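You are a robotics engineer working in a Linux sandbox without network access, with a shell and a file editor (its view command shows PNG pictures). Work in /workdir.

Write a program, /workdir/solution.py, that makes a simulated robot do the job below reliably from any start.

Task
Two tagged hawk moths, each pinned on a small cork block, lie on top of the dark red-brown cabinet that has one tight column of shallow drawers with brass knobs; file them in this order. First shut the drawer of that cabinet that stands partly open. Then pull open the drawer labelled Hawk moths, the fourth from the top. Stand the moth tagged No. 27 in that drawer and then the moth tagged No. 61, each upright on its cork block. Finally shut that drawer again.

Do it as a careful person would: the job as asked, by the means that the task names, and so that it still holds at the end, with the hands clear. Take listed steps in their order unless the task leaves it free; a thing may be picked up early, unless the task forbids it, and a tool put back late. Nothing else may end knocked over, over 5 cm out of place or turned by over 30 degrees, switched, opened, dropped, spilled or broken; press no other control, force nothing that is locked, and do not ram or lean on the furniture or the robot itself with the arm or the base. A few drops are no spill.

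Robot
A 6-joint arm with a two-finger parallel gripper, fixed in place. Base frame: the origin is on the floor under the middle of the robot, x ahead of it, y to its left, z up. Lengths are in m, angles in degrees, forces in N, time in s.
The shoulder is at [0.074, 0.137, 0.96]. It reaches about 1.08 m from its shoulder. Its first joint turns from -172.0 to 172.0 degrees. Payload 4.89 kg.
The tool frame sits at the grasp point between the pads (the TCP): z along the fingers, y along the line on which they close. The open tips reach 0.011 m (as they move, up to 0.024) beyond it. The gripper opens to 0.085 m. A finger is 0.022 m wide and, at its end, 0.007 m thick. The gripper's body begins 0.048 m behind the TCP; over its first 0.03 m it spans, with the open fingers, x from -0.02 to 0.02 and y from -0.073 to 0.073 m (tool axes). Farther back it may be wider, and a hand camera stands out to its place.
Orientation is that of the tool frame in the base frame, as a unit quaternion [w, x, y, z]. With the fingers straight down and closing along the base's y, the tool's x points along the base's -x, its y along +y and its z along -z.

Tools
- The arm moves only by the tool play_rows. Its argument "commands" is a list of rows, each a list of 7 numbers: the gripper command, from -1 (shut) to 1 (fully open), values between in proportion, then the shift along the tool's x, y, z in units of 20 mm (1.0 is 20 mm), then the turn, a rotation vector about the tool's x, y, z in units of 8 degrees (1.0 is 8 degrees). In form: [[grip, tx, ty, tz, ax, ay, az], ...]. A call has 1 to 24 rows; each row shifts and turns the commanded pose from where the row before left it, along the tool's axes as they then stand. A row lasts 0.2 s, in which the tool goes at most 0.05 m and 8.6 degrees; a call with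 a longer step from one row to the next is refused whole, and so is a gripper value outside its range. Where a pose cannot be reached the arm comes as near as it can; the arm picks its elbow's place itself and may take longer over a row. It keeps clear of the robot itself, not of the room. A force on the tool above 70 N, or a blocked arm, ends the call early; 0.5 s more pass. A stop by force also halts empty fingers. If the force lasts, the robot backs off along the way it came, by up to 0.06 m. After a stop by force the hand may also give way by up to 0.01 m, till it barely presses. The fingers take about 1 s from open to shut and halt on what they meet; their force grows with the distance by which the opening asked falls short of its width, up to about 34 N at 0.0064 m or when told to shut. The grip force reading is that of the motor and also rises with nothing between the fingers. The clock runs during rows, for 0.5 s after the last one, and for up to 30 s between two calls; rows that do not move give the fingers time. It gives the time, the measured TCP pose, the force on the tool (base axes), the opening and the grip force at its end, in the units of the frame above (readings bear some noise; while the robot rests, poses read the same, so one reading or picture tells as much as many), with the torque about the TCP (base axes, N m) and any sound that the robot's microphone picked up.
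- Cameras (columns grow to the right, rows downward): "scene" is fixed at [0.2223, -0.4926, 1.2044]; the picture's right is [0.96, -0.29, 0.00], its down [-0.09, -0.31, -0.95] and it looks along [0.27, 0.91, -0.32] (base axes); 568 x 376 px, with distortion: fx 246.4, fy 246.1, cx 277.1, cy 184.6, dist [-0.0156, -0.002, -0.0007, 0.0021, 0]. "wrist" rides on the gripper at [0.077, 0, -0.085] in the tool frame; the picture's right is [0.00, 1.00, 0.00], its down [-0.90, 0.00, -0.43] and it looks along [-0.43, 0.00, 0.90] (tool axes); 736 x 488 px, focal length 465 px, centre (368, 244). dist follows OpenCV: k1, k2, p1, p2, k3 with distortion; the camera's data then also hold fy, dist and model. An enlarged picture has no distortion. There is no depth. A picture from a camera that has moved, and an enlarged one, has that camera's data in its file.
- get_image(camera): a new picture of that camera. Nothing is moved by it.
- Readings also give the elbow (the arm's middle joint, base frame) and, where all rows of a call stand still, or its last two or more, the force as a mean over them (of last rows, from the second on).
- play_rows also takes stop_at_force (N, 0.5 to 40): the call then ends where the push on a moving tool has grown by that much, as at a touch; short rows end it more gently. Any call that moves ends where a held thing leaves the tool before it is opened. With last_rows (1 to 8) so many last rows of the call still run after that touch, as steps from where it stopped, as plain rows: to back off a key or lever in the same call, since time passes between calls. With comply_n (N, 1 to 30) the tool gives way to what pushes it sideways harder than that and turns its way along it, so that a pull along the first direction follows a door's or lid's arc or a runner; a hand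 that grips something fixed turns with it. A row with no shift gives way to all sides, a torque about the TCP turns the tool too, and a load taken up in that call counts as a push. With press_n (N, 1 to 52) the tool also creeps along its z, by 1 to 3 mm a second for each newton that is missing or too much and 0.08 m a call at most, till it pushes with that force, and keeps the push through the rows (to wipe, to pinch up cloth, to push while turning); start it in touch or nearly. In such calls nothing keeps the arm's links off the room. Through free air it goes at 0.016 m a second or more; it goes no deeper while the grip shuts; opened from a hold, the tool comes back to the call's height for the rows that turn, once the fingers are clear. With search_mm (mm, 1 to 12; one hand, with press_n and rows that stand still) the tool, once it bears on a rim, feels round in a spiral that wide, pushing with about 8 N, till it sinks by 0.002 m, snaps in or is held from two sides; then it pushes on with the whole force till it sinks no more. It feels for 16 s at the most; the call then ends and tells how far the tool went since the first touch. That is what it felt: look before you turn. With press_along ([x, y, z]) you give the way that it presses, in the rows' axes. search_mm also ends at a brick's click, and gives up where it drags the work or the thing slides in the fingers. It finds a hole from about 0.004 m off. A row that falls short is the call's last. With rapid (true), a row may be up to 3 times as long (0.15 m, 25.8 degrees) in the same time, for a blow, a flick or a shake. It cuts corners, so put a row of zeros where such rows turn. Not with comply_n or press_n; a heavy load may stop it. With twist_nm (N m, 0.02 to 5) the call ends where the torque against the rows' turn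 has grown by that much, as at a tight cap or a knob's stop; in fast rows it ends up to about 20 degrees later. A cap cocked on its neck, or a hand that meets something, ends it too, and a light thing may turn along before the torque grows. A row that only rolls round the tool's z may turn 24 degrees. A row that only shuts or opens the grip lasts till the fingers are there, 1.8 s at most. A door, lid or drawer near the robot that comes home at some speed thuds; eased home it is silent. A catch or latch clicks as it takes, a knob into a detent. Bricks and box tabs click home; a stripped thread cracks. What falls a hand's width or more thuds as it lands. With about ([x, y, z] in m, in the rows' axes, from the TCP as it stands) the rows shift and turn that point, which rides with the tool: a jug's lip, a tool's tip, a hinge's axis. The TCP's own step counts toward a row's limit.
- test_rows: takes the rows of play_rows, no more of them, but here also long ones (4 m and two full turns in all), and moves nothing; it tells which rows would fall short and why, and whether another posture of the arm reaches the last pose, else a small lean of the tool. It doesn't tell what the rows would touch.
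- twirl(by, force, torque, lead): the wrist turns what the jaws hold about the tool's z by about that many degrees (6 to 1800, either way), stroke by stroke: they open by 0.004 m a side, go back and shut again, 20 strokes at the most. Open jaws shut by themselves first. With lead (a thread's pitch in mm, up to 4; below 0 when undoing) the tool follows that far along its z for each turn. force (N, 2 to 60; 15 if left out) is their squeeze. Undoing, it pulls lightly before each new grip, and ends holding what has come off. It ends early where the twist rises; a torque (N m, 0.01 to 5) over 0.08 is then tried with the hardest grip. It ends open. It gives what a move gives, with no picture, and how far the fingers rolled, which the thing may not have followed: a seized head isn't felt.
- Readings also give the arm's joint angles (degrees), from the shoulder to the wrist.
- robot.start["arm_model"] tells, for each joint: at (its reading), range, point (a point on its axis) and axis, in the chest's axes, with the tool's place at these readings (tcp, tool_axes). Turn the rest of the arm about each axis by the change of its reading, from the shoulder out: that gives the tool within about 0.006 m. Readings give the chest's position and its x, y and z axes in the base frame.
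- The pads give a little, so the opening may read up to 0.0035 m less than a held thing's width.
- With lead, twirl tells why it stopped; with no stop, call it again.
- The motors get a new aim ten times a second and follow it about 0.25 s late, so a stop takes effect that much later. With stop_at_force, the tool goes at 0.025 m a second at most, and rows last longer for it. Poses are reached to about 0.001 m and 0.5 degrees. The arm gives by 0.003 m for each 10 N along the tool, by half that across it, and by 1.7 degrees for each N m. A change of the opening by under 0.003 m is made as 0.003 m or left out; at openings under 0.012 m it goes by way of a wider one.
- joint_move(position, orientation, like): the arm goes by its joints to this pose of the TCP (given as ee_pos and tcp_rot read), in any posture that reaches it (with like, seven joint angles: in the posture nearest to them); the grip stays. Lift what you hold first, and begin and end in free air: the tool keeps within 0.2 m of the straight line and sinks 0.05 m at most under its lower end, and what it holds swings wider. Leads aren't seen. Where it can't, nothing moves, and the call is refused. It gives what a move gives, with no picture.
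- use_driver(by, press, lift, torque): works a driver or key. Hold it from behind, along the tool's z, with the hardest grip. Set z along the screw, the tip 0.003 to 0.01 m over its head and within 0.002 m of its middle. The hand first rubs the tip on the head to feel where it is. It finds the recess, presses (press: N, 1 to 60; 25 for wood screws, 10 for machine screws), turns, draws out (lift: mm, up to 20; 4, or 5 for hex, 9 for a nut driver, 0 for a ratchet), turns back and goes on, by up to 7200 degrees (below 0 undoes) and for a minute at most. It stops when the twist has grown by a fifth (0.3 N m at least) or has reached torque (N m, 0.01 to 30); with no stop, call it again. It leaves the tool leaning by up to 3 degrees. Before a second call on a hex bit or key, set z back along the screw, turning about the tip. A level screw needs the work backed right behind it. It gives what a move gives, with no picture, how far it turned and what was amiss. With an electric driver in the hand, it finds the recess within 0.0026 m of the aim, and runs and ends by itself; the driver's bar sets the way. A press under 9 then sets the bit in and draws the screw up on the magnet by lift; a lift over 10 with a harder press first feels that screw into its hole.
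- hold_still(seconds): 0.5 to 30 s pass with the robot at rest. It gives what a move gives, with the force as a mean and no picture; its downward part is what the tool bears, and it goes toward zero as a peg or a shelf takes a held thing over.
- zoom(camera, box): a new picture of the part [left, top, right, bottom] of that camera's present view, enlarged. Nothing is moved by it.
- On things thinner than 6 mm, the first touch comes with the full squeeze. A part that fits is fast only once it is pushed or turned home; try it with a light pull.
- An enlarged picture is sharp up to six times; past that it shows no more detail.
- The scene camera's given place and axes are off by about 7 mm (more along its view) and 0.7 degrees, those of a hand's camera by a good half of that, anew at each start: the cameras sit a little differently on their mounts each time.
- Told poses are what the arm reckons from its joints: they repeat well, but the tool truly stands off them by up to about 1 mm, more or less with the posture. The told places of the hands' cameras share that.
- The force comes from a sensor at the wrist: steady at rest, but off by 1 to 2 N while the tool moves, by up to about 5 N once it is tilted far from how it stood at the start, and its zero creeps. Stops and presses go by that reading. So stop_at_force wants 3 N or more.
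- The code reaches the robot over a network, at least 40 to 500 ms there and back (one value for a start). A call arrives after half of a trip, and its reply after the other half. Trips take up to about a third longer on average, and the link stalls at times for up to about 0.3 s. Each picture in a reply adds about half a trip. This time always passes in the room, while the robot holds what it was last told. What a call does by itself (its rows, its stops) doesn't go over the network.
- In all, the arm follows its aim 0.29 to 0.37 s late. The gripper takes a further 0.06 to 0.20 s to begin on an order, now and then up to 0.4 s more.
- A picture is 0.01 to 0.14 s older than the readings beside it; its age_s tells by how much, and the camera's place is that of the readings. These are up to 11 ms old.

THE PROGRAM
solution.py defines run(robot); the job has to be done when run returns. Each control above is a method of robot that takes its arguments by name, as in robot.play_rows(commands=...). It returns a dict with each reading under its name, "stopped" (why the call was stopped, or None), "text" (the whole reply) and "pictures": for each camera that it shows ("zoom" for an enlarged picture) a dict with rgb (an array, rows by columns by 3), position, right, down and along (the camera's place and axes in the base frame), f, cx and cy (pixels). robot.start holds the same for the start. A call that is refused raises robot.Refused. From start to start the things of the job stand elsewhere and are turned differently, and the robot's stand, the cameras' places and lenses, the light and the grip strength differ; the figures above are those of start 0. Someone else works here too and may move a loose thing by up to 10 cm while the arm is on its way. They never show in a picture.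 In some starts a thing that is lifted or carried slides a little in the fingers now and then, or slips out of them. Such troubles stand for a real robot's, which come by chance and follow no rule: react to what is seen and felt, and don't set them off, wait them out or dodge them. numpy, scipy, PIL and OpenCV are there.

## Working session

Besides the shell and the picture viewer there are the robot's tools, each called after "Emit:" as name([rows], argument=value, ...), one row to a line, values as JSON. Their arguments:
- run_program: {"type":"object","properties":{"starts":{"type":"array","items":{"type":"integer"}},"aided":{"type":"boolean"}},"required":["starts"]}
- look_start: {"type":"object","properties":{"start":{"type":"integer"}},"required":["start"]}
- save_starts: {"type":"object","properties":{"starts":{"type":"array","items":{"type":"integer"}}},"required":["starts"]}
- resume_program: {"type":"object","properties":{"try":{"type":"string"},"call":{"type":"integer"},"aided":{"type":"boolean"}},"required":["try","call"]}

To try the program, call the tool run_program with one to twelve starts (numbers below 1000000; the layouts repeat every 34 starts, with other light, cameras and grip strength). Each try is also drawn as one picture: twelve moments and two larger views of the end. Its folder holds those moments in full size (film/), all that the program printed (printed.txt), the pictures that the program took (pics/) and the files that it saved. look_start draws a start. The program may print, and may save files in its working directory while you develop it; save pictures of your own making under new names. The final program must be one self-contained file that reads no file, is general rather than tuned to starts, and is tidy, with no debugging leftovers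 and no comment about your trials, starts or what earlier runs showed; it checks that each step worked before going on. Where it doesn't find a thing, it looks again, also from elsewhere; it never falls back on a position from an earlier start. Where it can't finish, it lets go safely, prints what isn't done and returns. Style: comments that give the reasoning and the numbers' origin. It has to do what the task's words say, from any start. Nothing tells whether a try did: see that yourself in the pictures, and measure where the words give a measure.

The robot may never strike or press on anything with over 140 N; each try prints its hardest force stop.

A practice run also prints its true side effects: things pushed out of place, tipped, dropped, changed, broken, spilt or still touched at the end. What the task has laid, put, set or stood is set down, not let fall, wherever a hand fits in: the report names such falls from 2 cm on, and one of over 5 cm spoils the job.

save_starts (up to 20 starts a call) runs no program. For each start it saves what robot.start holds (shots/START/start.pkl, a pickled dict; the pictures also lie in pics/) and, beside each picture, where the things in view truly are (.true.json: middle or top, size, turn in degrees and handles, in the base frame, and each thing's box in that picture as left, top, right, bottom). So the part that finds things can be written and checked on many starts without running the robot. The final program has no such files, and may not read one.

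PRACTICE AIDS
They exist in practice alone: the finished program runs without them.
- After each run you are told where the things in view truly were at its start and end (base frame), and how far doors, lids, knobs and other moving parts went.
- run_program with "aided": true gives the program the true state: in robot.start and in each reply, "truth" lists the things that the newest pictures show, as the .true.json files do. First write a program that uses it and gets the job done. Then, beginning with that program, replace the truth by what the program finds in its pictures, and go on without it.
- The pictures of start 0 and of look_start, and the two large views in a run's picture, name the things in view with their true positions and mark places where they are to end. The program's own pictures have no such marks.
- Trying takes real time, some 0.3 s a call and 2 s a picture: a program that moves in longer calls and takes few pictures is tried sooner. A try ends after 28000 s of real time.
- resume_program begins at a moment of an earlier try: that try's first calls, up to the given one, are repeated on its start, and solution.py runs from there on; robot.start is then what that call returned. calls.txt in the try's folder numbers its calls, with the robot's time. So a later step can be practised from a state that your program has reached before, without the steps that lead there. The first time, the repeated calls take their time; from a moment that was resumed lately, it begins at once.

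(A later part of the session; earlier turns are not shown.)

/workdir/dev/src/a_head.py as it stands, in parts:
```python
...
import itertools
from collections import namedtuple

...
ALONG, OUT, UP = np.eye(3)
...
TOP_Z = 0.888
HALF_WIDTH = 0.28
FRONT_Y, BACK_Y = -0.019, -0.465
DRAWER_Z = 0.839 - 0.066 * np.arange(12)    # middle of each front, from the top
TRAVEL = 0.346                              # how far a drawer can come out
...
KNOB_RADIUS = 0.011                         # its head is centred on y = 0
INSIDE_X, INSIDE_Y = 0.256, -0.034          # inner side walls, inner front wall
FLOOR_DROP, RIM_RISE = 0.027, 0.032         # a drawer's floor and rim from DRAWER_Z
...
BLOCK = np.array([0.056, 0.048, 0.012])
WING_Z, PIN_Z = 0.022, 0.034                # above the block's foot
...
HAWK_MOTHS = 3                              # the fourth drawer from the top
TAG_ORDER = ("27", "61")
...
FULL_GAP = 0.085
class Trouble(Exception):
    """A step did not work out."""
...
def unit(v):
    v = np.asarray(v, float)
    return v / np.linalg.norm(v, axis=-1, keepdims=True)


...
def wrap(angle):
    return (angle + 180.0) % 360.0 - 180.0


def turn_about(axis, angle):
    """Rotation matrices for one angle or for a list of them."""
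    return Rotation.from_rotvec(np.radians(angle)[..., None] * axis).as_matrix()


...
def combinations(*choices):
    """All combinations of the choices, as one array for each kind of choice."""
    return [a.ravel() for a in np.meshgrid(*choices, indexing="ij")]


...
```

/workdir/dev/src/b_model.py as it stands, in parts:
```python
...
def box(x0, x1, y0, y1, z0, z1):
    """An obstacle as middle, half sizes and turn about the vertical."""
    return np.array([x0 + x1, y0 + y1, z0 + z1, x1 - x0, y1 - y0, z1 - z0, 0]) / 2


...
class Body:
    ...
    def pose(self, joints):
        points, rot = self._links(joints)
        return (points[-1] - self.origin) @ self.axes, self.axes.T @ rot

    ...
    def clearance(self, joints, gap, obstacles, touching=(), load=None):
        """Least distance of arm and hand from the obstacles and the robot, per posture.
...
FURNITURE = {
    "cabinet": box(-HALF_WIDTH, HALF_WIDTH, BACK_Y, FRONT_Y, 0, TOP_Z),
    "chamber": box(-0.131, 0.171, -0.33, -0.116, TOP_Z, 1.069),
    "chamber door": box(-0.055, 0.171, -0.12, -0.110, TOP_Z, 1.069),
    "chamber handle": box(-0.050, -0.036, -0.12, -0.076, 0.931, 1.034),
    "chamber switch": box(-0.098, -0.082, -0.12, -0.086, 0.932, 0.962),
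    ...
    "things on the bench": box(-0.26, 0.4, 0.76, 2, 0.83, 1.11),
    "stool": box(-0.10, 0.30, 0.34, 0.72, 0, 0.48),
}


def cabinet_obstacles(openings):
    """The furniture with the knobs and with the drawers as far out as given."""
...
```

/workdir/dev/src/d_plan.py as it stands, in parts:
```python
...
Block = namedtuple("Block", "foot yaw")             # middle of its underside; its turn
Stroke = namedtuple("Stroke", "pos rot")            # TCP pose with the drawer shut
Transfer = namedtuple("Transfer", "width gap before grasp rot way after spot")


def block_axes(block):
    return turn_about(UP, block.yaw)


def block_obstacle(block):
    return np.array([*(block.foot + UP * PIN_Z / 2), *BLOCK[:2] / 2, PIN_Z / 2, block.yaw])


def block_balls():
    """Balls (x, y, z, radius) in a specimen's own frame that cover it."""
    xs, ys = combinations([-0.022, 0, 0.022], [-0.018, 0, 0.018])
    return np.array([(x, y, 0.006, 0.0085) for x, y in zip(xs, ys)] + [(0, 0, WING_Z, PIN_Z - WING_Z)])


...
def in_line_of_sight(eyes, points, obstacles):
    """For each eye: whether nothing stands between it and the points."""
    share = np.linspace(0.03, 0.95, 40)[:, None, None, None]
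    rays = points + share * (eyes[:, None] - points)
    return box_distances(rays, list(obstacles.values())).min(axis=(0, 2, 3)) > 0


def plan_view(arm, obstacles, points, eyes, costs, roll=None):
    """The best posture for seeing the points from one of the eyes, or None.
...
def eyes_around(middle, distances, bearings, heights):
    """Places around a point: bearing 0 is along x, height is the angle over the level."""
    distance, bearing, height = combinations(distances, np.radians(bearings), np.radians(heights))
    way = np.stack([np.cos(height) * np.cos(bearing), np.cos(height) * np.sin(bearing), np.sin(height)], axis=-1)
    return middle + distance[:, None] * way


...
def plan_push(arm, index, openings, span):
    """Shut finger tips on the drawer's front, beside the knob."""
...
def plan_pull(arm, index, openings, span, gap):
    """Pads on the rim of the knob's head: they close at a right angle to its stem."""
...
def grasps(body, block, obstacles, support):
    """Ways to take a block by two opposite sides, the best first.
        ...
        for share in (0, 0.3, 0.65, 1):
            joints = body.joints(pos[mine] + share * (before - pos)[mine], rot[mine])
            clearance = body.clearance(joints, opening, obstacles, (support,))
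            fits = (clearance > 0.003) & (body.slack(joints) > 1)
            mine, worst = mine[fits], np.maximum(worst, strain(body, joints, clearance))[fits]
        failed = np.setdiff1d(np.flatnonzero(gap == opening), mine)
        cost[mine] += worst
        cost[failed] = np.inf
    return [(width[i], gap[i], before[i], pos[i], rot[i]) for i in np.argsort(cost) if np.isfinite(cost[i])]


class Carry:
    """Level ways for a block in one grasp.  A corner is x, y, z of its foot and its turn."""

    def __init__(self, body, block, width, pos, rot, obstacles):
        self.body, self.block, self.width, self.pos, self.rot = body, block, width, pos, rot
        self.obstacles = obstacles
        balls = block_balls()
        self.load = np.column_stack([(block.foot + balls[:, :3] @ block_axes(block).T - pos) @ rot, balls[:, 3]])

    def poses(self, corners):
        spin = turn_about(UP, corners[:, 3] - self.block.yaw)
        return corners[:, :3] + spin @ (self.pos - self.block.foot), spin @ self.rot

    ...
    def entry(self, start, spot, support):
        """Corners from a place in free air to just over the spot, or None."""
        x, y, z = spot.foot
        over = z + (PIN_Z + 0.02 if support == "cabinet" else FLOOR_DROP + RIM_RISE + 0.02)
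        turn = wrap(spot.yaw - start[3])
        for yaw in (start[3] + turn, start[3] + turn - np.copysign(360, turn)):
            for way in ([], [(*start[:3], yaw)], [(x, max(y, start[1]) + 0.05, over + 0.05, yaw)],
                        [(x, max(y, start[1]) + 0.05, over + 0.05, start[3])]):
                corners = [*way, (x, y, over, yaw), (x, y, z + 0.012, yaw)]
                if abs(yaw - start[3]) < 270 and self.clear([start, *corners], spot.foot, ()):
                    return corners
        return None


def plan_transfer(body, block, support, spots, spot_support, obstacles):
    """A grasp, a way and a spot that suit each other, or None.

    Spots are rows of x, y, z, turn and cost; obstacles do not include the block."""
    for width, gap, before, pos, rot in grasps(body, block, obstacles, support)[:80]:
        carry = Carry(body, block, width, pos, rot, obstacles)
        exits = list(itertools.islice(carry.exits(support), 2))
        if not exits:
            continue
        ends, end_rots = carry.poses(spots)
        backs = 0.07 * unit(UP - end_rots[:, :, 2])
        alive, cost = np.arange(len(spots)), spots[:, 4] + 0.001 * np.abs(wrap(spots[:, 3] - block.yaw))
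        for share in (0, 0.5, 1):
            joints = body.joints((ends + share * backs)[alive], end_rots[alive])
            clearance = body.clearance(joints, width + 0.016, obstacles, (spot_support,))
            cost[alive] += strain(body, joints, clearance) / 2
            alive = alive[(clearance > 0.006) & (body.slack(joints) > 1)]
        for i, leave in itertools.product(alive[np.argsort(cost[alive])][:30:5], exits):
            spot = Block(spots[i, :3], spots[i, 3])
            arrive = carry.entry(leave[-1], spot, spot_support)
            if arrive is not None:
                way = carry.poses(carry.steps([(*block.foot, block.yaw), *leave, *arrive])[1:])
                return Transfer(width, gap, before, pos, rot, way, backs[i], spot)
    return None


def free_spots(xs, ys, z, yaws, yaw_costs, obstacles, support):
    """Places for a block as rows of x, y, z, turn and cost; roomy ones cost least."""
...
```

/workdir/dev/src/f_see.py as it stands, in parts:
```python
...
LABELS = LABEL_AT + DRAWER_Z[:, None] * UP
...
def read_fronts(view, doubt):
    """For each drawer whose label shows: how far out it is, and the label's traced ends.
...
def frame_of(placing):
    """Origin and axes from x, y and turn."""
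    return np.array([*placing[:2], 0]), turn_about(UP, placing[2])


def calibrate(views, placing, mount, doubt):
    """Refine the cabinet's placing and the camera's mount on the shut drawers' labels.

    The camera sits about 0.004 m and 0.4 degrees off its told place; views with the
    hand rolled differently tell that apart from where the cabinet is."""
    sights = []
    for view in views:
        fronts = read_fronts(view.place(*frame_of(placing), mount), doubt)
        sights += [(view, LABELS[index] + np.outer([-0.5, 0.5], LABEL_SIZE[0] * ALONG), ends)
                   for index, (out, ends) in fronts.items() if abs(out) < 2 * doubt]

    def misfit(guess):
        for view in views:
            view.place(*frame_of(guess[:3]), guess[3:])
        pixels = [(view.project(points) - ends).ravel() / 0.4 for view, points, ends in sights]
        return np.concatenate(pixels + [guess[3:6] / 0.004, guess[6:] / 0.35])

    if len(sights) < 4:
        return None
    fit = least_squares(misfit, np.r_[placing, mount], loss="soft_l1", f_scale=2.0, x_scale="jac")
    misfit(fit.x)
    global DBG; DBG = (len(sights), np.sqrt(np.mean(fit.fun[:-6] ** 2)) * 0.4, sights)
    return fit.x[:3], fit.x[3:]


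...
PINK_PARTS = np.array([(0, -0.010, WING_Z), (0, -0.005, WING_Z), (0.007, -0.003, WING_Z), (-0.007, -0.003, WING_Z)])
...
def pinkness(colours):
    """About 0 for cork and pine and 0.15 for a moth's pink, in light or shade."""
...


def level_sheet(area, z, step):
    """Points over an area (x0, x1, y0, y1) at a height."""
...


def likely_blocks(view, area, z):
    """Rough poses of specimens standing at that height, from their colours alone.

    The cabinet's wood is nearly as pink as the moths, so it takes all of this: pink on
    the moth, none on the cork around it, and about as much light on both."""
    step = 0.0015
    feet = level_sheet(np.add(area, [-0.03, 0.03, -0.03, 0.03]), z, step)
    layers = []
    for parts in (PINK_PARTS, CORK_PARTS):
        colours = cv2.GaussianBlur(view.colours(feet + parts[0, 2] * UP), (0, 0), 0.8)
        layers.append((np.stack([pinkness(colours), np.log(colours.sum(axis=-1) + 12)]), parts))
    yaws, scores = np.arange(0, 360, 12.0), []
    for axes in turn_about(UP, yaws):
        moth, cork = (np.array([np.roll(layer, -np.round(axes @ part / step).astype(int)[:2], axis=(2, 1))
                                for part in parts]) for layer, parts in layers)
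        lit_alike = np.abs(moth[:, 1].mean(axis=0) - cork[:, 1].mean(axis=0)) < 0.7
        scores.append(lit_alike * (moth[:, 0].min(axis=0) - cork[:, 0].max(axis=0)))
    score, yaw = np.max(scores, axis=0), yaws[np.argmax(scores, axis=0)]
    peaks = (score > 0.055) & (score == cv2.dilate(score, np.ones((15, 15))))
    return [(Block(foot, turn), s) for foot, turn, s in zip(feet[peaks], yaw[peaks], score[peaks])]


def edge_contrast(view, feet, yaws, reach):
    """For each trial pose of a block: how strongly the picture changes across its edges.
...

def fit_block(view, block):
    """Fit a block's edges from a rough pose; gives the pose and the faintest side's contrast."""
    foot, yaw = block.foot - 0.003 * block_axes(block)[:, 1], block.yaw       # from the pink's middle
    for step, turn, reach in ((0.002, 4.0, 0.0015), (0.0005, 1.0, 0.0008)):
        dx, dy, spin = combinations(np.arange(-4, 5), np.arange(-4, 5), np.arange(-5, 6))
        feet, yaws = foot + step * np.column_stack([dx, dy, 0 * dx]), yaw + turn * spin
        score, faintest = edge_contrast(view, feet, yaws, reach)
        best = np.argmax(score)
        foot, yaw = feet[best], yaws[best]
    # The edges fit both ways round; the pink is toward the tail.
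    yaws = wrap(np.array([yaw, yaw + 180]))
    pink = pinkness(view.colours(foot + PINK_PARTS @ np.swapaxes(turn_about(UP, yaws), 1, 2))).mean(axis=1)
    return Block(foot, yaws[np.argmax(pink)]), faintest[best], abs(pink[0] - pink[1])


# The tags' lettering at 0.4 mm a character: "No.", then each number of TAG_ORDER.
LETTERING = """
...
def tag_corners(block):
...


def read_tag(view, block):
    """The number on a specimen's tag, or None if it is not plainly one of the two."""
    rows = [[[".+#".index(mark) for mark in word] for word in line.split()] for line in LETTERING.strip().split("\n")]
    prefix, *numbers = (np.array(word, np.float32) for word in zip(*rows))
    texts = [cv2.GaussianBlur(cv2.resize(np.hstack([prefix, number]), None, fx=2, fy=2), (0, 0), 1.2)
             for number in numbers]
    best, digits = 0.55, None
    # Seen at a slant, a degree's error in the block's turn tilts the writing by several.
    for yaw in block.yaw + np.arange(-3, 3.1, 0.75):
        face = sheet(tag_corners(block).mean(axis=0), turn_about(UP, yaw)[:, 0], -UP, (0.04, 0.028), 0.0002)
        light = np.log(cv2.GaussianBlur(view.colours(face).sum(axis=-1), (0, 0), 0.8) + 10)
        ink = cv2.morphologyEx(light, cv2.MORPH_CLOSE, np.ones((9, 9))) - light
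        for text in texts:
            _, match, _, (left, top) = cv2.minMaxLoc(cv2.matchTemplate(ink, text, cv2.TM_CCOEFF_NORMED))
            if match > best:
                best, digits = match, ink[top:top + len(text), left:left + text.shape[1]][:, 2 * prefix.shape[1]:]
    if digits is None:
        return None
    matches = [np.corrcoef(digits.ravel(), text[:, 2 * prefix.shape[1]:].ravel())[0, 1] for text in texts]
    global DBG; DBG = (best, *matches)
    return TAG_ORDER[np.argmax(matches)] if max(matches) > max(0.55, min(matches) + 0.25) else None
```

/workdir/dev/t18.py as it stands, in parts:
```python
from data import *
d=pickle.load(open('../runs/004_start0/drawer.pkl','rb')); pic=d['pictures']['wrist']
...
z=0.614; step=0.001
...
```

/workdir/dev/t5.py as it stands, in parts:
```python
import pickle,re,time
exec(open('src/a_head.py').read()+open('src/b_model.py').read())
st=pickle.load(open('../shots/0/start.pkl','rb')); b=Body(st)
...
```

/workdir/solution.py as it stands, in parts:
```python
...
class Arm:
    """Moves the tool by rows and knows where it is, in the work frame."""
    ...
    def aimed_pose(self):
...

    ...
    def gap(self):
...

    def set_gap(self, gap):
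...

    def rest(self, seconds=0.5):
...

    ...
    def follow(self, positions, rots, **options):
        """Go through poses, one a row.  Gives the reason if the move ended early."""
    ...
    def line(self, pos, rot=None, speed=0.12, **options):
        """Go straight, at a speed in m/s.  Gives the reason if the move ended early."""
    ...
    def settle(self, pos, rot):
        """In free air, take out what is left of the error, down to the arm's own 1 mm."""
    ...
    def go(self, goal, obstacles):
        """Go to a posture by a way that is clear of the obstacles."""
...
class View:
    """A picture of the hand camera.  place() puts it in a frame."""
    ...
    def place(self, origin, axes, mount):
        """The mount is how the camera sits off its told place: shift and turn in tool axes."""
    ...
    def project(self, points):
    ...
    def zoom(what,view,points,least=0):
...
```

View /workdir/dev/t.png

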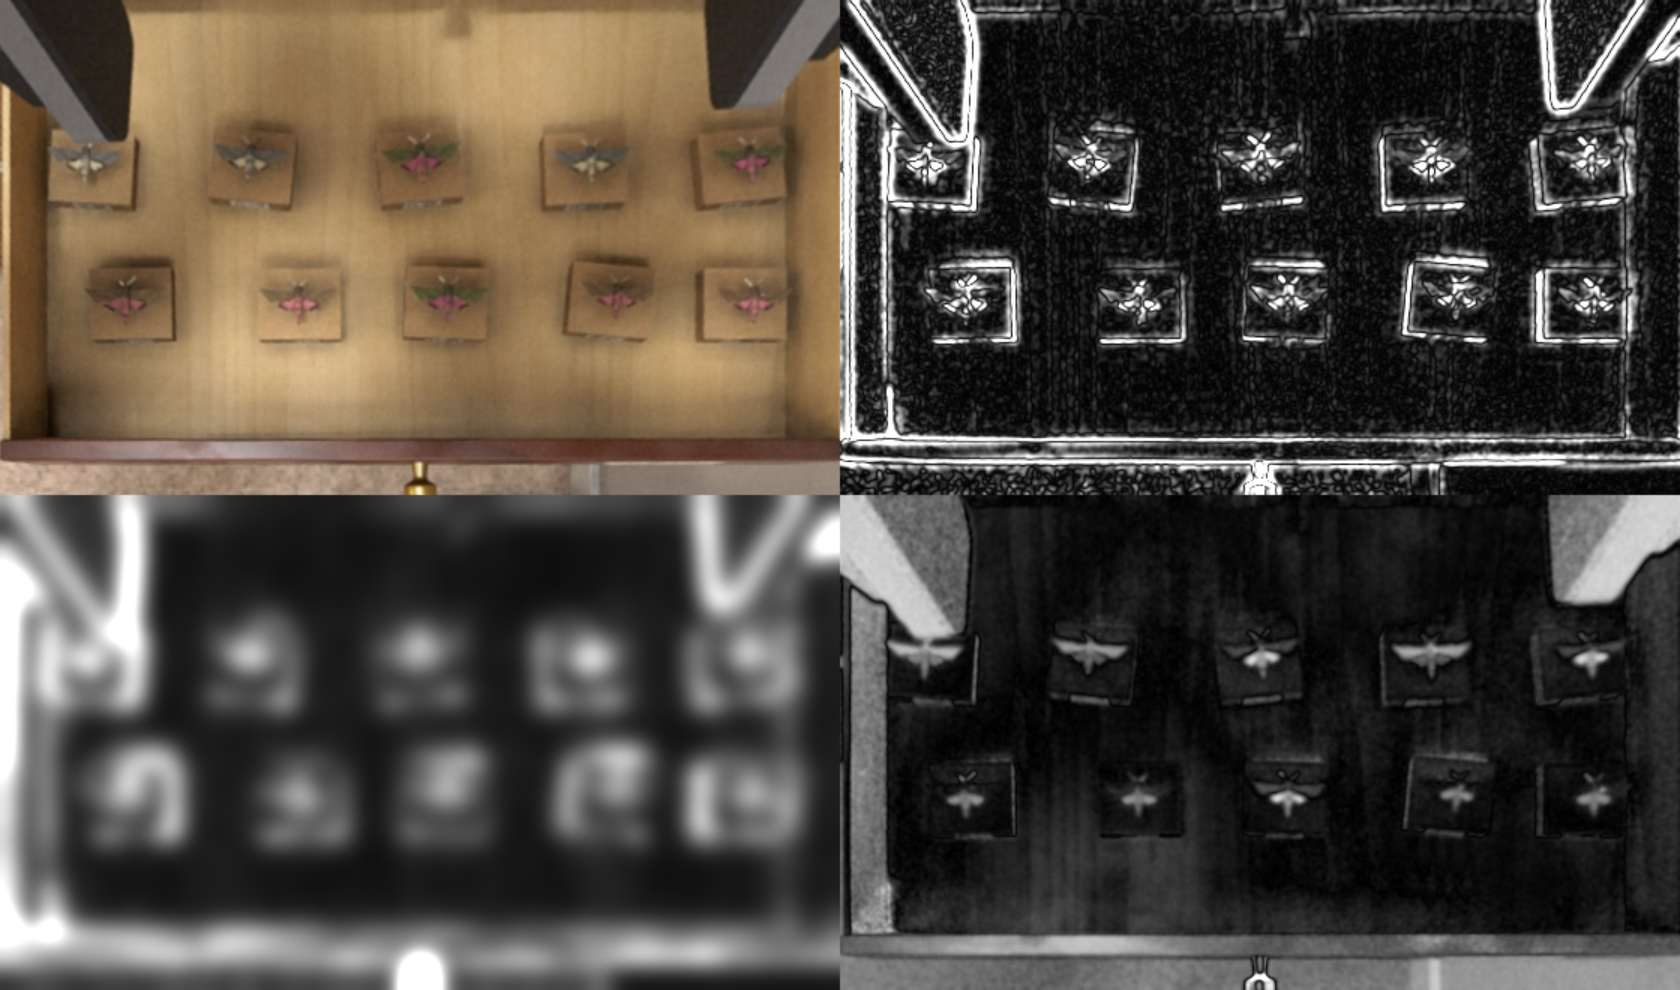

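```bash
cd /workdir/dev; python3 - <<'E'
p='src/f_see.py'; s=open(p).read()
s=s.replace("    global DBG; DBG = (best, *matches)\n","")
s=s.replace("    global DBG; DBG = (len(sights), np.sqrt(np.mean(fit.fun[:-6] ** 2)) * 0.4, sights)\n","")
s=s.replace("return [(Block(foot, turn), s) for foot, turn, s in zip(feet[peaks], yaw[peaks], score[peaks])]","return [Block(foot, turn) for foot, turn in zip(feet[peaks], yaw[peaks])]")
i=s.index('def fit_block'); j=s.index("# The tags' lettering")
s=s[:i]+'''def fit_block(view, block, turns=20):
    """Fit a block's edges within 0.008 m and so many degrees of a rough pose."""
    foot, yaw = block
    for step, spins, reach in ((0.002, np.arange(-turns, turns + 1, 4), 0.0015), (0.0005, np.arange(-4, 5), 0.0008)):
        dx, dy, spin = combinations(np.arange(-4, 5), np.arange(-4, 5), spins)
        feet, yaws = foot + step * np.column_stack([dx, dy, 0 * dx]), yaw + spin
        score, faintest = edge_contrast(view, feet, yaws, reach)
        best = np.argmax(score)
        foot, yaw = feet[best], yaws[best]
    return Block(foot, wrap(yaw)), faintest[best]


def pink_toward_tail(view, block):
    """How much pinker the moth's tail half is than its head half; needs a steep view."""
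    ways = np.swapaxes(turn_about(UP, block.yaw + np.array([0, 180])), 1, 2)
    tail, head = pinkness(view.colours(block.foot + PINK_PARTS @ ways)).mean(axis=1)
    return tail - head


def facing_right(view, block):
    """A block's edges fit both ways round; the pink tells which it is."""
    return Block(block.foot, wrap(block.yaw + 180 * (pink_toward_tail(view, block) < 0)))


def moths_on_top(view):
    """The pink specimens that stand on the cabinet, in full view."""
    found = []
    for rough in likely_blocks(view, (-HALF_WIDTH, HALF_WIDTH, BACK_Y, FRONT_Y), TOP_Z):
        block, faintest = fit_block(view, Block(rough.foot - 0.003 * block_axes(rough)[:, 1], rough.yaw))
        block = facing_right(view, block)
        # Cork on the dark top shows 0.7 or more on every side, other things 0.6 at most.
        if faintest > 0.65 and pink_toward_tail(view, block) > 0.075 and unit(view.eye - block.foot)[2] > 0.68:
            found.append(block)
    return found


def specimens_in_drawer(view, area, z):
    """All specimens on a drawer's floor: pink or grey, a moth is bluer than cork and pine."""
    step = 0.0015
    feet = level_sheet(area, z, step)
    colours = cv2.GaussianBlur(view.colours(feet + WING_Z * UP), (0, 0), 1.0)
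    blueness = np.log((colours[..., 2] + 6) / (colours[..., 1] + 6))
    spot = cv2.GaussianBlur(blueness, (0, 0), 2.5) - cv2.GaussianBlur(blueness, (0, 0), 10)
    peaks = (spot > 0.07) & (spot == cv2.dilate(spot, np.ones((47, 47))))
    return [facing_right(view, fit_block(view, Block(foot, 0.0), 88)[0]) for foot in feet[peaks]]


'''+s[j:]
open(p,'w').write(s)

p='src/b_model.py'; s=open(p).read()
s=s.replace('''    "stool": box(-0.10, 0.30, 0.34, 0.72, 0, 0.48),
''','''    "stool": box(-0.10, 0.30, 0.34, 0.72, 0, 0.48),
    # Someone may move the moths, so the arm keeps off all the places they could be in.
    "loose things": box(-0.30, 0.30, BACK_Y, FRONT_Y + 0.02, TOP_Z, TOP_Z + PIN_Z),
''')
open(p,'w').write(s)

p='src/d_plan.py'; s=open(p).read()
s=s.replace('''Transfer = namedtuple("Transfer", "width gap before grasp rot way after spot")''','''Grasp = namedtuple("Grasp", "width gap before pos rot squared")
Transfer = namedtuple("Transfer", "grasp way back_off spot")''')
s=s.replace('''    return [(width[i], gap[i], before[i], pos[i], rot[i]) for i in np.argsort(cost) if np.isfinite(cost[i])]''','''    return [Grasp(width[i], gap[i], before[i], pos[i], rot[i], Block(block.foot, block.yaw + skew[i]))
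            for i in np.argsort(cost) if np.isfinite(cost[i])]''')
s=s.replace('''    def __init__(self, body, block, width, pos, rot, obstacles):
        self.body, self.block, self.width, self.pos, self.rot = body, block, width, pos, rot
        self.obstacles = obstacles
        balls = block_balls()
        self.load = np.column_stack([(block.foot + balls[:, :3] @ block_axes(block).T - pos) @ rot, balls[:, 3]])
''','''    def __init__(self, body, grasp, obstacles):
        self.body, self.obstacles = body, obstacles
        self.block, self.width, self.pos, self.rot = grasp.squared, grasp.width, grasp.pos, grasp.rot
        balls = block_balls()
        middles = self.block.foot + balls[:, :3] @ block_axes(self.block).T
        self.load = np.column_stack([(middles - self.pos) @ self.rot, balls[:, 3]])
''')
s=s.replace('''    for width, gap, before, pos, rot in grasps(body, block, obstacles, support)[:80]:
        carry = Carry(body, block, width, pos, rot, obstacles)
''','''    for grasp in grasps(body, block, obstacles, support)[:80]:
        carry = Carry(body, grasp, obstacles)
''')
s=s.replace("body.clearance(joints, width + 0.016, obstacles, (spot_support,))","body.clearance(joints, grasp.width + LET_GO, obstacles, (spot_support,))")
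s=s.replace('''                way = carry.poses(carry.steps([(*block.foot, block.yaw), *leave, *arrive])[1:])
                return Transfer(width, gap, before, pos, rot, way, backs[i], spot)''','''                way = carry.poses(carry.steps([(*block.foot, grasp.squared.yaw), *leave, *arrive]))
                return Transfer(grasp, way, backs[i], spot)''')
s=s.replace('''

def block_axes(block):''','''
HOVER = 0.012       # a way ends this far over its spot; the rest is done by feel
LET_GO = 0.016      # how much the fingers open to leave a block


def block_axes(block):''',1)
s=s.replace("(x, y, z + 0.012, yaw)]","(x, y, z + HOVER, yaw)]")
open(p,'w').write(s)
E
cat > src/g_job.py <<'E'


# ---------------------------------------------------------------- the job

OPEN = TRAVEL - 0.011       # pulled out this far, a drawer is just short of its stop
AJAR = 0.0025               # the pictures tell a drawer's opening to about 0.001 m
KNOB_GAP = 0.046            # 0.012 m to spare on each side of a knob
FILING_Z = DRAWER_Z[HAWK_MOTHS] - FLOOR_DROP


def same_place(a, b, within=0.012):
    return np.linalg.norm(a.foot - b.foot) < within


def corners_of(area, z):
    return np.array([(x, y, z) for x in area[:2] for y in area[2:]])


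class Job:
    def __init__(self, robot):
        self.robot, self.arm = robot, Arm(robot)
        self.body = self.arm.body
        self.placing, self.mount = None, np.zeros(6)
        self.label_views = []
        self.openings = np.zeros(len(DRAWER_Z))
        self.waiting = list(TAG_ORDER)      # tags of the moths still to be filed
        self.last_seen = {}                 # their blocks, by tag
        self.collection = None              # the specimens that belong in the open drawer

    # ------------------------------------------------------------ looking

    def obstacles(self, blocks=None):
        """What to keep clear of; with blocks given, these stand in for the loose things."""
        things = cabinet_obstacles(self.openings)
        if self.openings[HAWK_MOTHS] > AJAR:
            things["collection"] = box(-INSIDE_X, INSIDE_X, FRONT_Y, FRONT_Y + self.openings[HAWK_MOTHS],
                                       FILING_Z, FILING_Z + PIN_Z)
        if blocks is not None:
            del things["loose things"]
            things.pop("collection", None)
            things.update({("block", i): block_obstacle(block) for i, block in enumerate(blocks)})
        return things

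    def picture(self):
        self.arm.rest()
        return self._view(self.robot.get_image(camera="wrist")["pictures"]["wrist"])

    def _view(self, picture):
        view = View(picture, self.body.axes @ self.arm.pose()[1])
        return view.place(self.body.origin, self.body.axes, self.mount)

    def enlarged(self, view, points):
        """A sharper picture of the points in the present view; it is sharp up to six times."""
        size = np.array(view.rgb.shape[1::-1])
        pixels = view.project(points)
        span = size * np.clip(np.max(np.ptp(pixels, axis=0) / size), 1 / 6, 1)
        corner = np.clip((pixels.min(axis=0) + pixels.max(axis=0) - span) / 2, 0, size - span)
        part = [int(v) for v in (*corner, *(corner + span))]
        return self._view(self.robot.zoom(camera="wrist", box=part)["pictures"]["zoom"])

    def look(self, points, eyes, costs, roll=None, obstacles=None):
        """A picture of the points from the best eye in reach, or None."""
        obstacles = obstacles or self.obstacles()
        joints = plan_view(self.arm, obstacles, points, eyes, costs, roll) if len(eyes) else None
        if joints is None:
            return None
        self.arm.go(joints, obstacles)
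        self.arm.set_gap(FULL_GAP)
        return self.picture()

    def look_from(self, eye, points, roll=None, obstacles=None):
        """A picture of the points from as near to the eye as the arm can come, or None."""
        eyes = eye + np.column_stack(combinations(*3 * [np.arange(-0.14, 0.15, 0.07)]))
        eyes = eyes[in_line_of_sight(eyes, points.mean(axis=0)[None], {"chamber": FURNITURE["chamber"]})]
        return self.look(points, eyes, 4 * np.linalg.norm(eyes - eye, axis=1), roll, obstacles)

    # ------------------------------------------------------------ the cabinet

    def find_cabinet(self):
        """Look around with the arm drawn in, where the hand is above all furniture."""
        bases = [self.arm.joints()[0], -45, 0, 45, -90, 90]
        for bend, aside in ((98, 0), (110, -18), (88, 15)):     # 52, 40 and 62 degrees below the level
            for base in bases:
                self.arm.go(np.array([base + aside, -14.0, 98, bend - 2, 90, 0]), {})
                view = self.picture()
                placing = find_cabinet(view)
                if placing is not None and self.study_fronts(view, placing):
                    return
        raise Trouble("the cabinet is not to be seen")

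    def study_fronts(self, first_view, placing):
        """Fix the cabinet's frame from three nearer views; False if they do not bear it out."""
        self.placing, self.label_views = placing, [first_view]
        self.body.origin, self.body.axes = frame_of(placing)
        # As yet any drawer may be out, and the cabinet may be 0.03 m from where it seems.
        obstacles = {name: thing + [0, 0, 0, 0.02, 0.02, 0, 0] for name, thing in FURNITURE.items()}
        obstacles["drawers"] = box(-0.30, 0.30, FRONT_Y, TRAVEL + 0.03, 0, TOP_Z)
        column = np.vstack([LABELS[[0, 6]], LABELS[2] + 0.15 * OUT])
        points = np.vstack([column - 0.05 * ALONG, column + 0.05 * ALONG])
        for eye, roll in (((-0.03, 0.40, 1.02), 0), ((0.08, 0.44, 1.02), -80), ((-0.08, 0.26, 1.03), 80)):
            view = self.look_from(np.array(eye), points, roll, obstacles)
            if view is not None:
                self.label_views.append(view)
        if len(self.label_views) > 2 and self.recalibrate(0.025) and self.recalibrate(0.008):
            self.note_openings(self.label_views[1:])
            return True
        self.body.origin, self.body.axes, self.mount = np.zeros(3), np.eye(3), np.zeros(6)
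        return False

    def recalibrate(self, doubt):
        result = calibrate(self.label_views, self.placing, self.mount, doubt)
        if result is not None:
            self.placing, self.mount = result
            self.body.origin, self.body.axes = frame_of(self.placing)
        return result is not None

    def note_openings(self, views):
        """Take the drawers' openings from their labels; gives the drawers that were seen."""
        seen = {}
        for view in views:
            for index, (out, _) in read_fronts(view, 0.008).items():
                seen.setdefault(index, []).append(out)
        for index, outs in seen.items():
            self.openings[index] = np.median(outs) if np.median(outs) > AJAR else 0.0
        DEV.note("openings", {int(k): round(1000 * np.median(v), 1) for k, v in seen.items() if k < 4 or abs(np.median(v)) > 0.002})
        return seen

    def check_drawer(self, index):
        """See how far out a drawer is, after moving it."""
        label = LABELS[index] + self.openings[index] * OUT
        column = np.vstack([label, LABELS[[0, index]]])
        points = np.vstack([column - 0.05 * ALONG, column + 0.05 * ALONG])
        for offset in ((-0.12, 0.26, 0.20), (-0.04, 0.20, 0.32), (-0.22, 0.24, 0.28)):
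            view = self.look_from(label + offset, points)
            if view is not None and index in self.note_openings([view]):
                self.label_views.append(view)
                return
        raise Trouble(f"the label of drawer {index + 1} is not to be seen")

    def shut_drawer(self, index):
        """Ease a drawer home with the finger tips, harder only if it needs it."""
        arm = self.arm
        for force in (12, 22, 38, 38):
            if self.openings[index] == 0:
                return
            stroke = plan_push(arm, index, self.openings, (self.openings[index], 0))
            if stroke is None:
                raise Trouble(f"drawer {index + 1} is out of reach")
            touch, back_off = stroke.pos + self.openings[index] * OUT, -0.05 * stroke.rot[:, 2]
            arm.set_gap(0)
            arm.go(self.body.joints(touch + back_off, stroke.rot), self.obstacles())
            arm.line(touch + 0.008 * OUT, stroke.rot)
            # The aim lies past home, so that the push ends by force.
            stopped = arm.line(stroke.pos - 0.008 * OUT, stop_at_force=force)
            self.openings[index] = max((arm.pose()[0] - stroke.pos) @ OUT, 0)
            DEV.note("pushed", index, stopped, round((arm.pose()[0] - stroke.pos) @ OUT, 4), arm.force().round(1))
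            arm.shift(back_off)
            self.check_drawer(index)
        if self.openings[index]:
            raise Trouble(f"drawer {index + 1} does not go home")

    def shut_open_drawers(self):
        # From the top down, as an open drawer hides those under it.
        for _ in DRAWER_Z:
            if self.openings.any():
                self.shut_drawer(int(np.flatnonzero(self.openings)[0]))
        self.recalibrate(0.008)
        DEV.frame(self)

    def open_drawer(self):
        arm, index = self.arm, HAWK_MOTHS
        for _ in range(4):
            stroke = plan_pull(arm, index, self.openings, (self.openings[index], OPEN), KNOB_GAP)
            if stroke is None:
                raise Trouble("the knob is out of reach")
            knob, back_off = stroke.pos + self.openings[index] * OUT, -0.05 * stroke.rot[:, 2]
            arm.set_gap(KNOB_GAP)
            arm.go(self.body.joints(knob + back_off, stroke.rot), self.obstacles())
            arm.settle(knob + back_off, stroke.rot)
            arm.line(knob, stop_at_force=5)
            arm.rest()
            unloaded = arm.force()
            arm.set_gap(0)
            while abs(arm.gap() - 2 * KNOB_RADIUS) < 0.005 and self.openings[index] < OPEN - 0.002:
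                # Give way to most of any side load: the arm yields 0.15 mm a newton.
                aside = 0.0001 * (arm.force() - unloaded) * [1, 0, 1]
                stopped = arm.shift(min(OPEN - self.openings[index], 0.085) * OUT + aside, stop_at_force=35)
                self.openings[index] = max((arm.aimed_pose()[0] - stroke.pos) @ OUT, 0)
                DEV.note("pull", round(self.openings[index], 3), stopped, (arm.force() - unloaded).round(1), arm.gap())
                if stopped:
                    break
            arm.set_gap(KNOB_GAP)
            arm.shift(back_off)
            self.check_drawer(index)
            if self.openings[index] > OPEN - 0.02:
                return
        raise Trouble("the Hawk moths drawer does not come out")

    # ------------------------------------------------------------ the moths

    def drawer_area(self):
        """Where the middle of a specimen can be in the open drawer, and be seen."""
        return -INSIDE_X + 0.018, INSIDE_X - 0.018, 0.005, INSIDE_Y + self.openings[HAWK_MOTHS] - 0.02

    def look_into_drawer(self, aside=0.0):
        area = self.drawer_area()
        view = self.look_from(np.array([aside - 0.03, 0.19, FILING_Z + 0.52]), corners_of(area, FILING_Z))
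        if view is None:
            raise Trouble("there is no view into the drawer")
        blocks = specimens_in_drawer(view, area, FILING_Z)
        DEV.blocks("drawer", self, blocks)
        return view, blocks

    def find_moths(self):
        """The blocks of all moths that wait: on the cabinet, or dropped into the drawer."""
        left, front = (-0.30, -0.12, -0.42, 0), (-0.28, 0.18, -0.12, 0)
        right, back = (0, 0.30, -0.14, 0), (-0.28, -0.04, -0.46, -0.28)
        found = []
        for area, offset in ((left, (-0.04, 0.06, 0.38)), (front, (0, 0.08, 0.33)), (None, None),
                             (right, (-0.06, 0.10, 0.30)), (back, (-0.12, 0.08, 0.32)),
                             (left, (-0.10, 0.15, 0.32)), (front, (-0.10, 0.14, 0.36))):
            if area is None:
                seen = [block for block in self.look_into_drawer()[1]
                        if not any(same_place(block, other, 0.025) for other in self.collection)]
            else:
                corners = corners_of(area, TOP_Z)
                view = self.look_from(corners.mean(axis=0) + offset, corners)
                seen = [] if view is None else moths_on_top(view)
            found += [block for block in seen if not any(same_place(block, other, 0.035) for other in found)]
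            if len(found) == len(self.waiting):
                DEV.blocks("moths", self, found)
                return found
        raise Trouble(f"{len(found)} loose moths are to be seen instead of {len(self.waiting)}")

    def read(self, block, others):
        """The number on a block's tag, or None if no view of it tells."""
        tag = tag_corners(block)
        eyes = eyes_around(tag.mean(axis=0), [0.18, 0.24, 0.30, 0.38], np.arange(0, 360, 15), np.arange(20, 81, 10))
        ways = eyes - tag.mean(axis=0)
        facing = unit(ways) @ -block_axes(block)[:, 1]
        usable = (facing > 0.15) & in_line_of_sight(eyes, tag, self.obstacles(others))
        # Near and square on is best; low views are a little awkward.
        costs = 0.6 * np.linalg.norm(ways, axis=1) / np.clip(facing, 0.01, 0.6) + 0.3 * (1 - unit(ways)[:, 2])
        around = block.foot + corners_of((-0.035, 0.035, -0.035, 0.035), BLOCK[2] / 2)
        for _ in range(2):
            view = self.look(around, eyes[usable], costs[usable])
            number = None if view is None else read_tag(self.enlarged(view, around), block)
            DEV.note("tag", number, view is not None)
            if number or view is None:
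                return number
            usable &= np.linalg.norm(eyes - view.eye, axis=1) > 0.1
        return None

    def tell_apart(self, blocks):
        """The blocks by tag, or None.  Of two moths, one known is enough."""
        if len(blocks) == 1:
            return {self.waiting[0]: blocks[0]}
        orders = [dict(zip(self.waiting, order)) for order in (blocks, blocks[::-1])]
        # One that stands just as it was last seen is the same one.
        for order in orders:
            if any(same_place(order[tag], old, 0.008) and abs(wrap(order[tag].yaw - old.yaw)) < 6
                   for tag, old in self.last_seen.items()):
                return order
        numbers = [self.read(blocks[0], blocks[1:]), self.read(blocks[1], blocks[:1])]
        fitting = [order for order in orders
                   if all(number is None or order[number] is block for number, block in zip(numbers, blocks))]
        return fitting[0] if len(fitting) == 1 else None

    def plan(self, block, others, onto_top):
        """How to bring a block to a free spot in the drawer or, tag outward, on the top."""
        obstacles = self.obstacles(others + self.collection)
        floor = "floor", HAWK_MOTHS
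        if onto_top:
            support, z, yaws = "cabinet", TOP_Z, np.arange(120, 241, 30.0)
            xs, ys = np.arange(-0.24, 0.2, 0.02), np.arange(-0.2, -0.055, 0.01)
        else:
            support, z, yaws = floor, FILING_Z, np.arange(0, 360, 30.0)
            xs, ys = np.arange(-0.22, 0.221, 0.02), np.arange(0.03, self.drawer_area()[3], 0.005)
        # Best like the rest of the collection, with the tag to the front; else square.
        spots = free_spots(xs, ys, z, yaws, 0.3 * (yaws != 180) + 0.3 * (yaws % 90 != 0), obstacles, support)
        transfer = plan_transfer(self.body, block, "cabinet" if block.foot[2] == TOP_Z else floor,
                                 spots, support, obstacles)
        if transfer is None:
            raise Trouble("the moth cannot be reached or has no free spot")
        return transfer

    def holds(self, grasp):
        """The pads give, so the opening reads up to 0.0035 m less than the block's width."""
        return -0.0045 < self.arm.gap() - grasp.width < 0.002

    def pick_up(self, block, others, grasp):
        arm = self.arm
        arm.set_gap(grasp.gap)
        arm.go(self.body.joints(grasp.before, grasp.rot), self.obstacles())
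        arm.settle(grasp.before, grasp.rot)
        view = self.picture()
        now, faintest = fit_block(view, block)
        shift = now.foot - block.foot
        DEV.note("before", (shift * 1000).round(1), round(wrap(now.yaw - block.yaw), 1), "edge %.2f pink %.2f" % (faintest, pink_toward_tail(view, now)))
        if np.linalg.norm(shift) > 0.005 or abs(wrap(now.yaw - block.yaw)) > 5 or faintest < 0.35:
            raise Trouble("the moth is not where it was")
        arm.line(grasp.pos + shift + 0.45 * (grasp.before - grasp.pos), speed=0.06)
        stopped = arm.line(grasp.pos + shift, stop_at_force=4)
        if np.linalg.norm(arm.pose()[0] - grasp.pos - shift) < 0.004:
            arm.set_gap(0)
            DEV.note("grasp", stopped, grasp.width, arm.gap(), arm.reading["grip_force"], arm.force().round(1))
            if self.holds(grasp):
                return
            arm.set_gap(grasp.gap)
        arm.line(grasp.before)
        raise Trouble("the fingers did not get round the block")

    def set_down(self, grasp, back_off):
        """Lower the block from just over its spot till it stands, let go and leave."""
        arm = self.arm
        level = arm.aimed_pose()[0] - HOVER * UP
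        for force in (4, 7):        # a stop well above the spot may be the sensor's noise
            stopped = arm.line(level - 0.005 * UP, speed=0.015, stop_at_force=force)
            DEV.note("down", stopped, round(1000 * (arm.pose()[0] - level)[2], 1), arm.gap())
            if arm.pose()[0][2] - level[2] < 0.003:
                break
        arm.set_gap(grasp.width + LET_GO)
        arm.shift(back_off, speed=0.08)

    def move_moth(self, block, others, onto_top=False):
        """Pick a specimen up and stand it on a free spot, which is returned."""
        arm = self.arm
        transfer = self.plan(block, others, onto_top)
        DEV.note("plan", "lean %.0f" % np.degrees(np.arccos(-transfer.grasp.rot[2, 2])), transfer.grasp.width, "spot", transfer.spot.foot.round(3), transfer.spot.yaw)
        self.pick_up(block, others, transfer.grasp)
        positions, rots = transfer.way
        stopped = arm.follow(positions[1:], rots[1:])
        DEV.note("carried", stopped, arm.gap())
        if stopped or not self.holds(transfer.grasp):
            raise Trouble("the moth slipped")
        self.set_down(transfer.grasp, transfer.back_off)
        return transfer.spot

    def file_moth(self, tag):
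        for _ in range(8):
            try:
                if self.collection is None:
                    self.collection = self.look_into_drawer()[1]
                blocks = self.find_moths()
                self.last_seen = self.tell_apart(blocks) or {}
                if not self.last_seen:
                    self.move_moth(blocks[0], blocks[1:], onto_top=True)
                    continue
                block = self.last_seen[tag]
                spot = self.move_moth(block, [other for other in blocks if other is not block])
                view, blocks = self.look_into_drawer()
                placed = [block for block in blocks if same_place(block, spot, 0.02)]
                if not placed:
                    raise Trouble("the moth is not on its spot")
                self.collection.append(placed[0])
                self.waiting.remove(tag)
                del self.last_seen[tag]
                return
            except Trouble as trouble:
                print(f"No. {tag}: {trouble}; looking again.")
                self.arm.set_gap(FULL_GAP)
        raise Trouble(f"No. {tag} could not be filed")


def run(robot):
    job = Job(robot)
    steps = [("find the cabinet", job.find_cabinet),
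             ("shut the drawer that stands open", job.shut_open_drawers),
             ("open the Hawk moths drawer", job.open_drawer),
             *[(f"file No. {tag}", partial(job.file_moth, tag)) for tag in TAG_ORDER],
             ("shut the Hawk moths drawer", partial(job.shut_drawer, HAWK_MOTHS))]
    for number, (_, step) in enumerate(steps):
        try:
            step()
        except (Trouble, robot.Refused) as trouble:
            print(f"Stopped: {trouble}.  Not done: {'; '.join(name for name, _ in steps[number:])}.")
            return
    print("Both moths are filed and the drawers are shut.")
E
sed -i 's/^from collections import namedtuple/from collections import namedtuple\nfrom functools import partial/' src/a_head.py
cat > devhooks.py <<'E'


class Dev:
    def __init__(s): s.f=None; s.n=0
    def note(s,*a):
        if s.f is None: s.f=open('notes.txt','w')
        print(*a,file=s.f,flush=True)
    def frame(s,job):
        s.note('frame',list(job.placing.round(5)),list(job.mount.round(5)))
    def blocks(s,what,job,blocks):
        s.note(what,len(blocks),' '.join('(%.0f %.0f %.0f)'%(b.foot[0]*1000,b.foot[1]*1000,b.yaw) for b in blocks))
DEV=Dev()
_view0=Job._view
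def _view(self,picture):
    import sys,json
    v=_view0(self,picture)
    names=[]; f=sys._getframe(1)
    while f is not None and len(names)<6: names.append(f.f_code.co_name); f=f.f_back
    with open('views.jsonl','a') as o: print(json.dumps(dict(what=[n for n in names if n not in('picture','look','look_from')][0],by=names,rot=v.tool_rot.tolist(),origin=self.body.origin.tolist(),axes=self.body.axes.tolist(),mount=self.mount.tolist(),t=self.arm.reading['t'],openings=self.openings.tolist())),file=o)
    DEV.note('  view',DEV.n,[n for n in names if n not in('picture','look','look_from')][0],'t',self.arm.reading['t'],v.eye.round(2)); DEV.n+=1
    return v
Job._view=_view
E
cat > build.sh <<'E'
#!/bin/sh
# build.sh dev|final
cd /workdir/dev
if [ "$1" = final ]; then cat src/[a-z]_*.py | grep -v '^ *DEV\.' > ../solution.py; else cat src/[a-z]_*.py devhooks.py > ../solution.py; fi
python3 -m py_compile ../solution.py && wc -l ../solution.py; rm -rf ../__pycache__
E
chmod +x build.sh; ./build.sh dev; python3 -m pyflakes ../solution.py 2>&1 | head
cat >> t18.py <<'E'
t=time.time(); print([(b.foot[:2].round(3).tolist(),round(b.yaw)) for b in specimens_in_drawer(v,(-0.238,0.238,0.005,0.244),z)],time.time()-t)
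yaw=np.degrees(np.arctan2(ax[1,0],ax[0,0]))
print([(((np.array(t['centre'])-o)@ax)[:2].round(3).tolist(),round(wrap(t['yaw']-yaw))) for t in d['truth'] if t['name']=='pinned hawk moth'])
E
OMP_NUM_THREADS=1 python3 t18.py
```

```text
1417 ../solution.py
python3.13: No module named pyflakes
[-0.04799651  0.29835499  1.09599248]
[([0.224, 0.034], 84), ([-0.222, 0.066], 3), ([-0.109, 0.072], 96), ([0.109, 0.074], -92), ([-0.0, 0.076], 174), ([0.22, 0.076], 174), ([0.132, 0.167], -175), ([-0.196, 0.169], 179), ([-0.081, 0.17], -180), ([0.018, 0.169], -178), ([0.222, 0.169], -180)] 1.3039350509643555
[([-0.248, -0.043], -157), ([-0.255, -0.142], -99), ([-0.081, 0.169], -180), ([0.019, 0.169], -178), ([0.001, 0.076], 174), ([-0.196, 0.17], 179), ([-0.113, 0.076], -174), ([0.132, 0.167], -175), ([0.115, 0.078], 178)]
```

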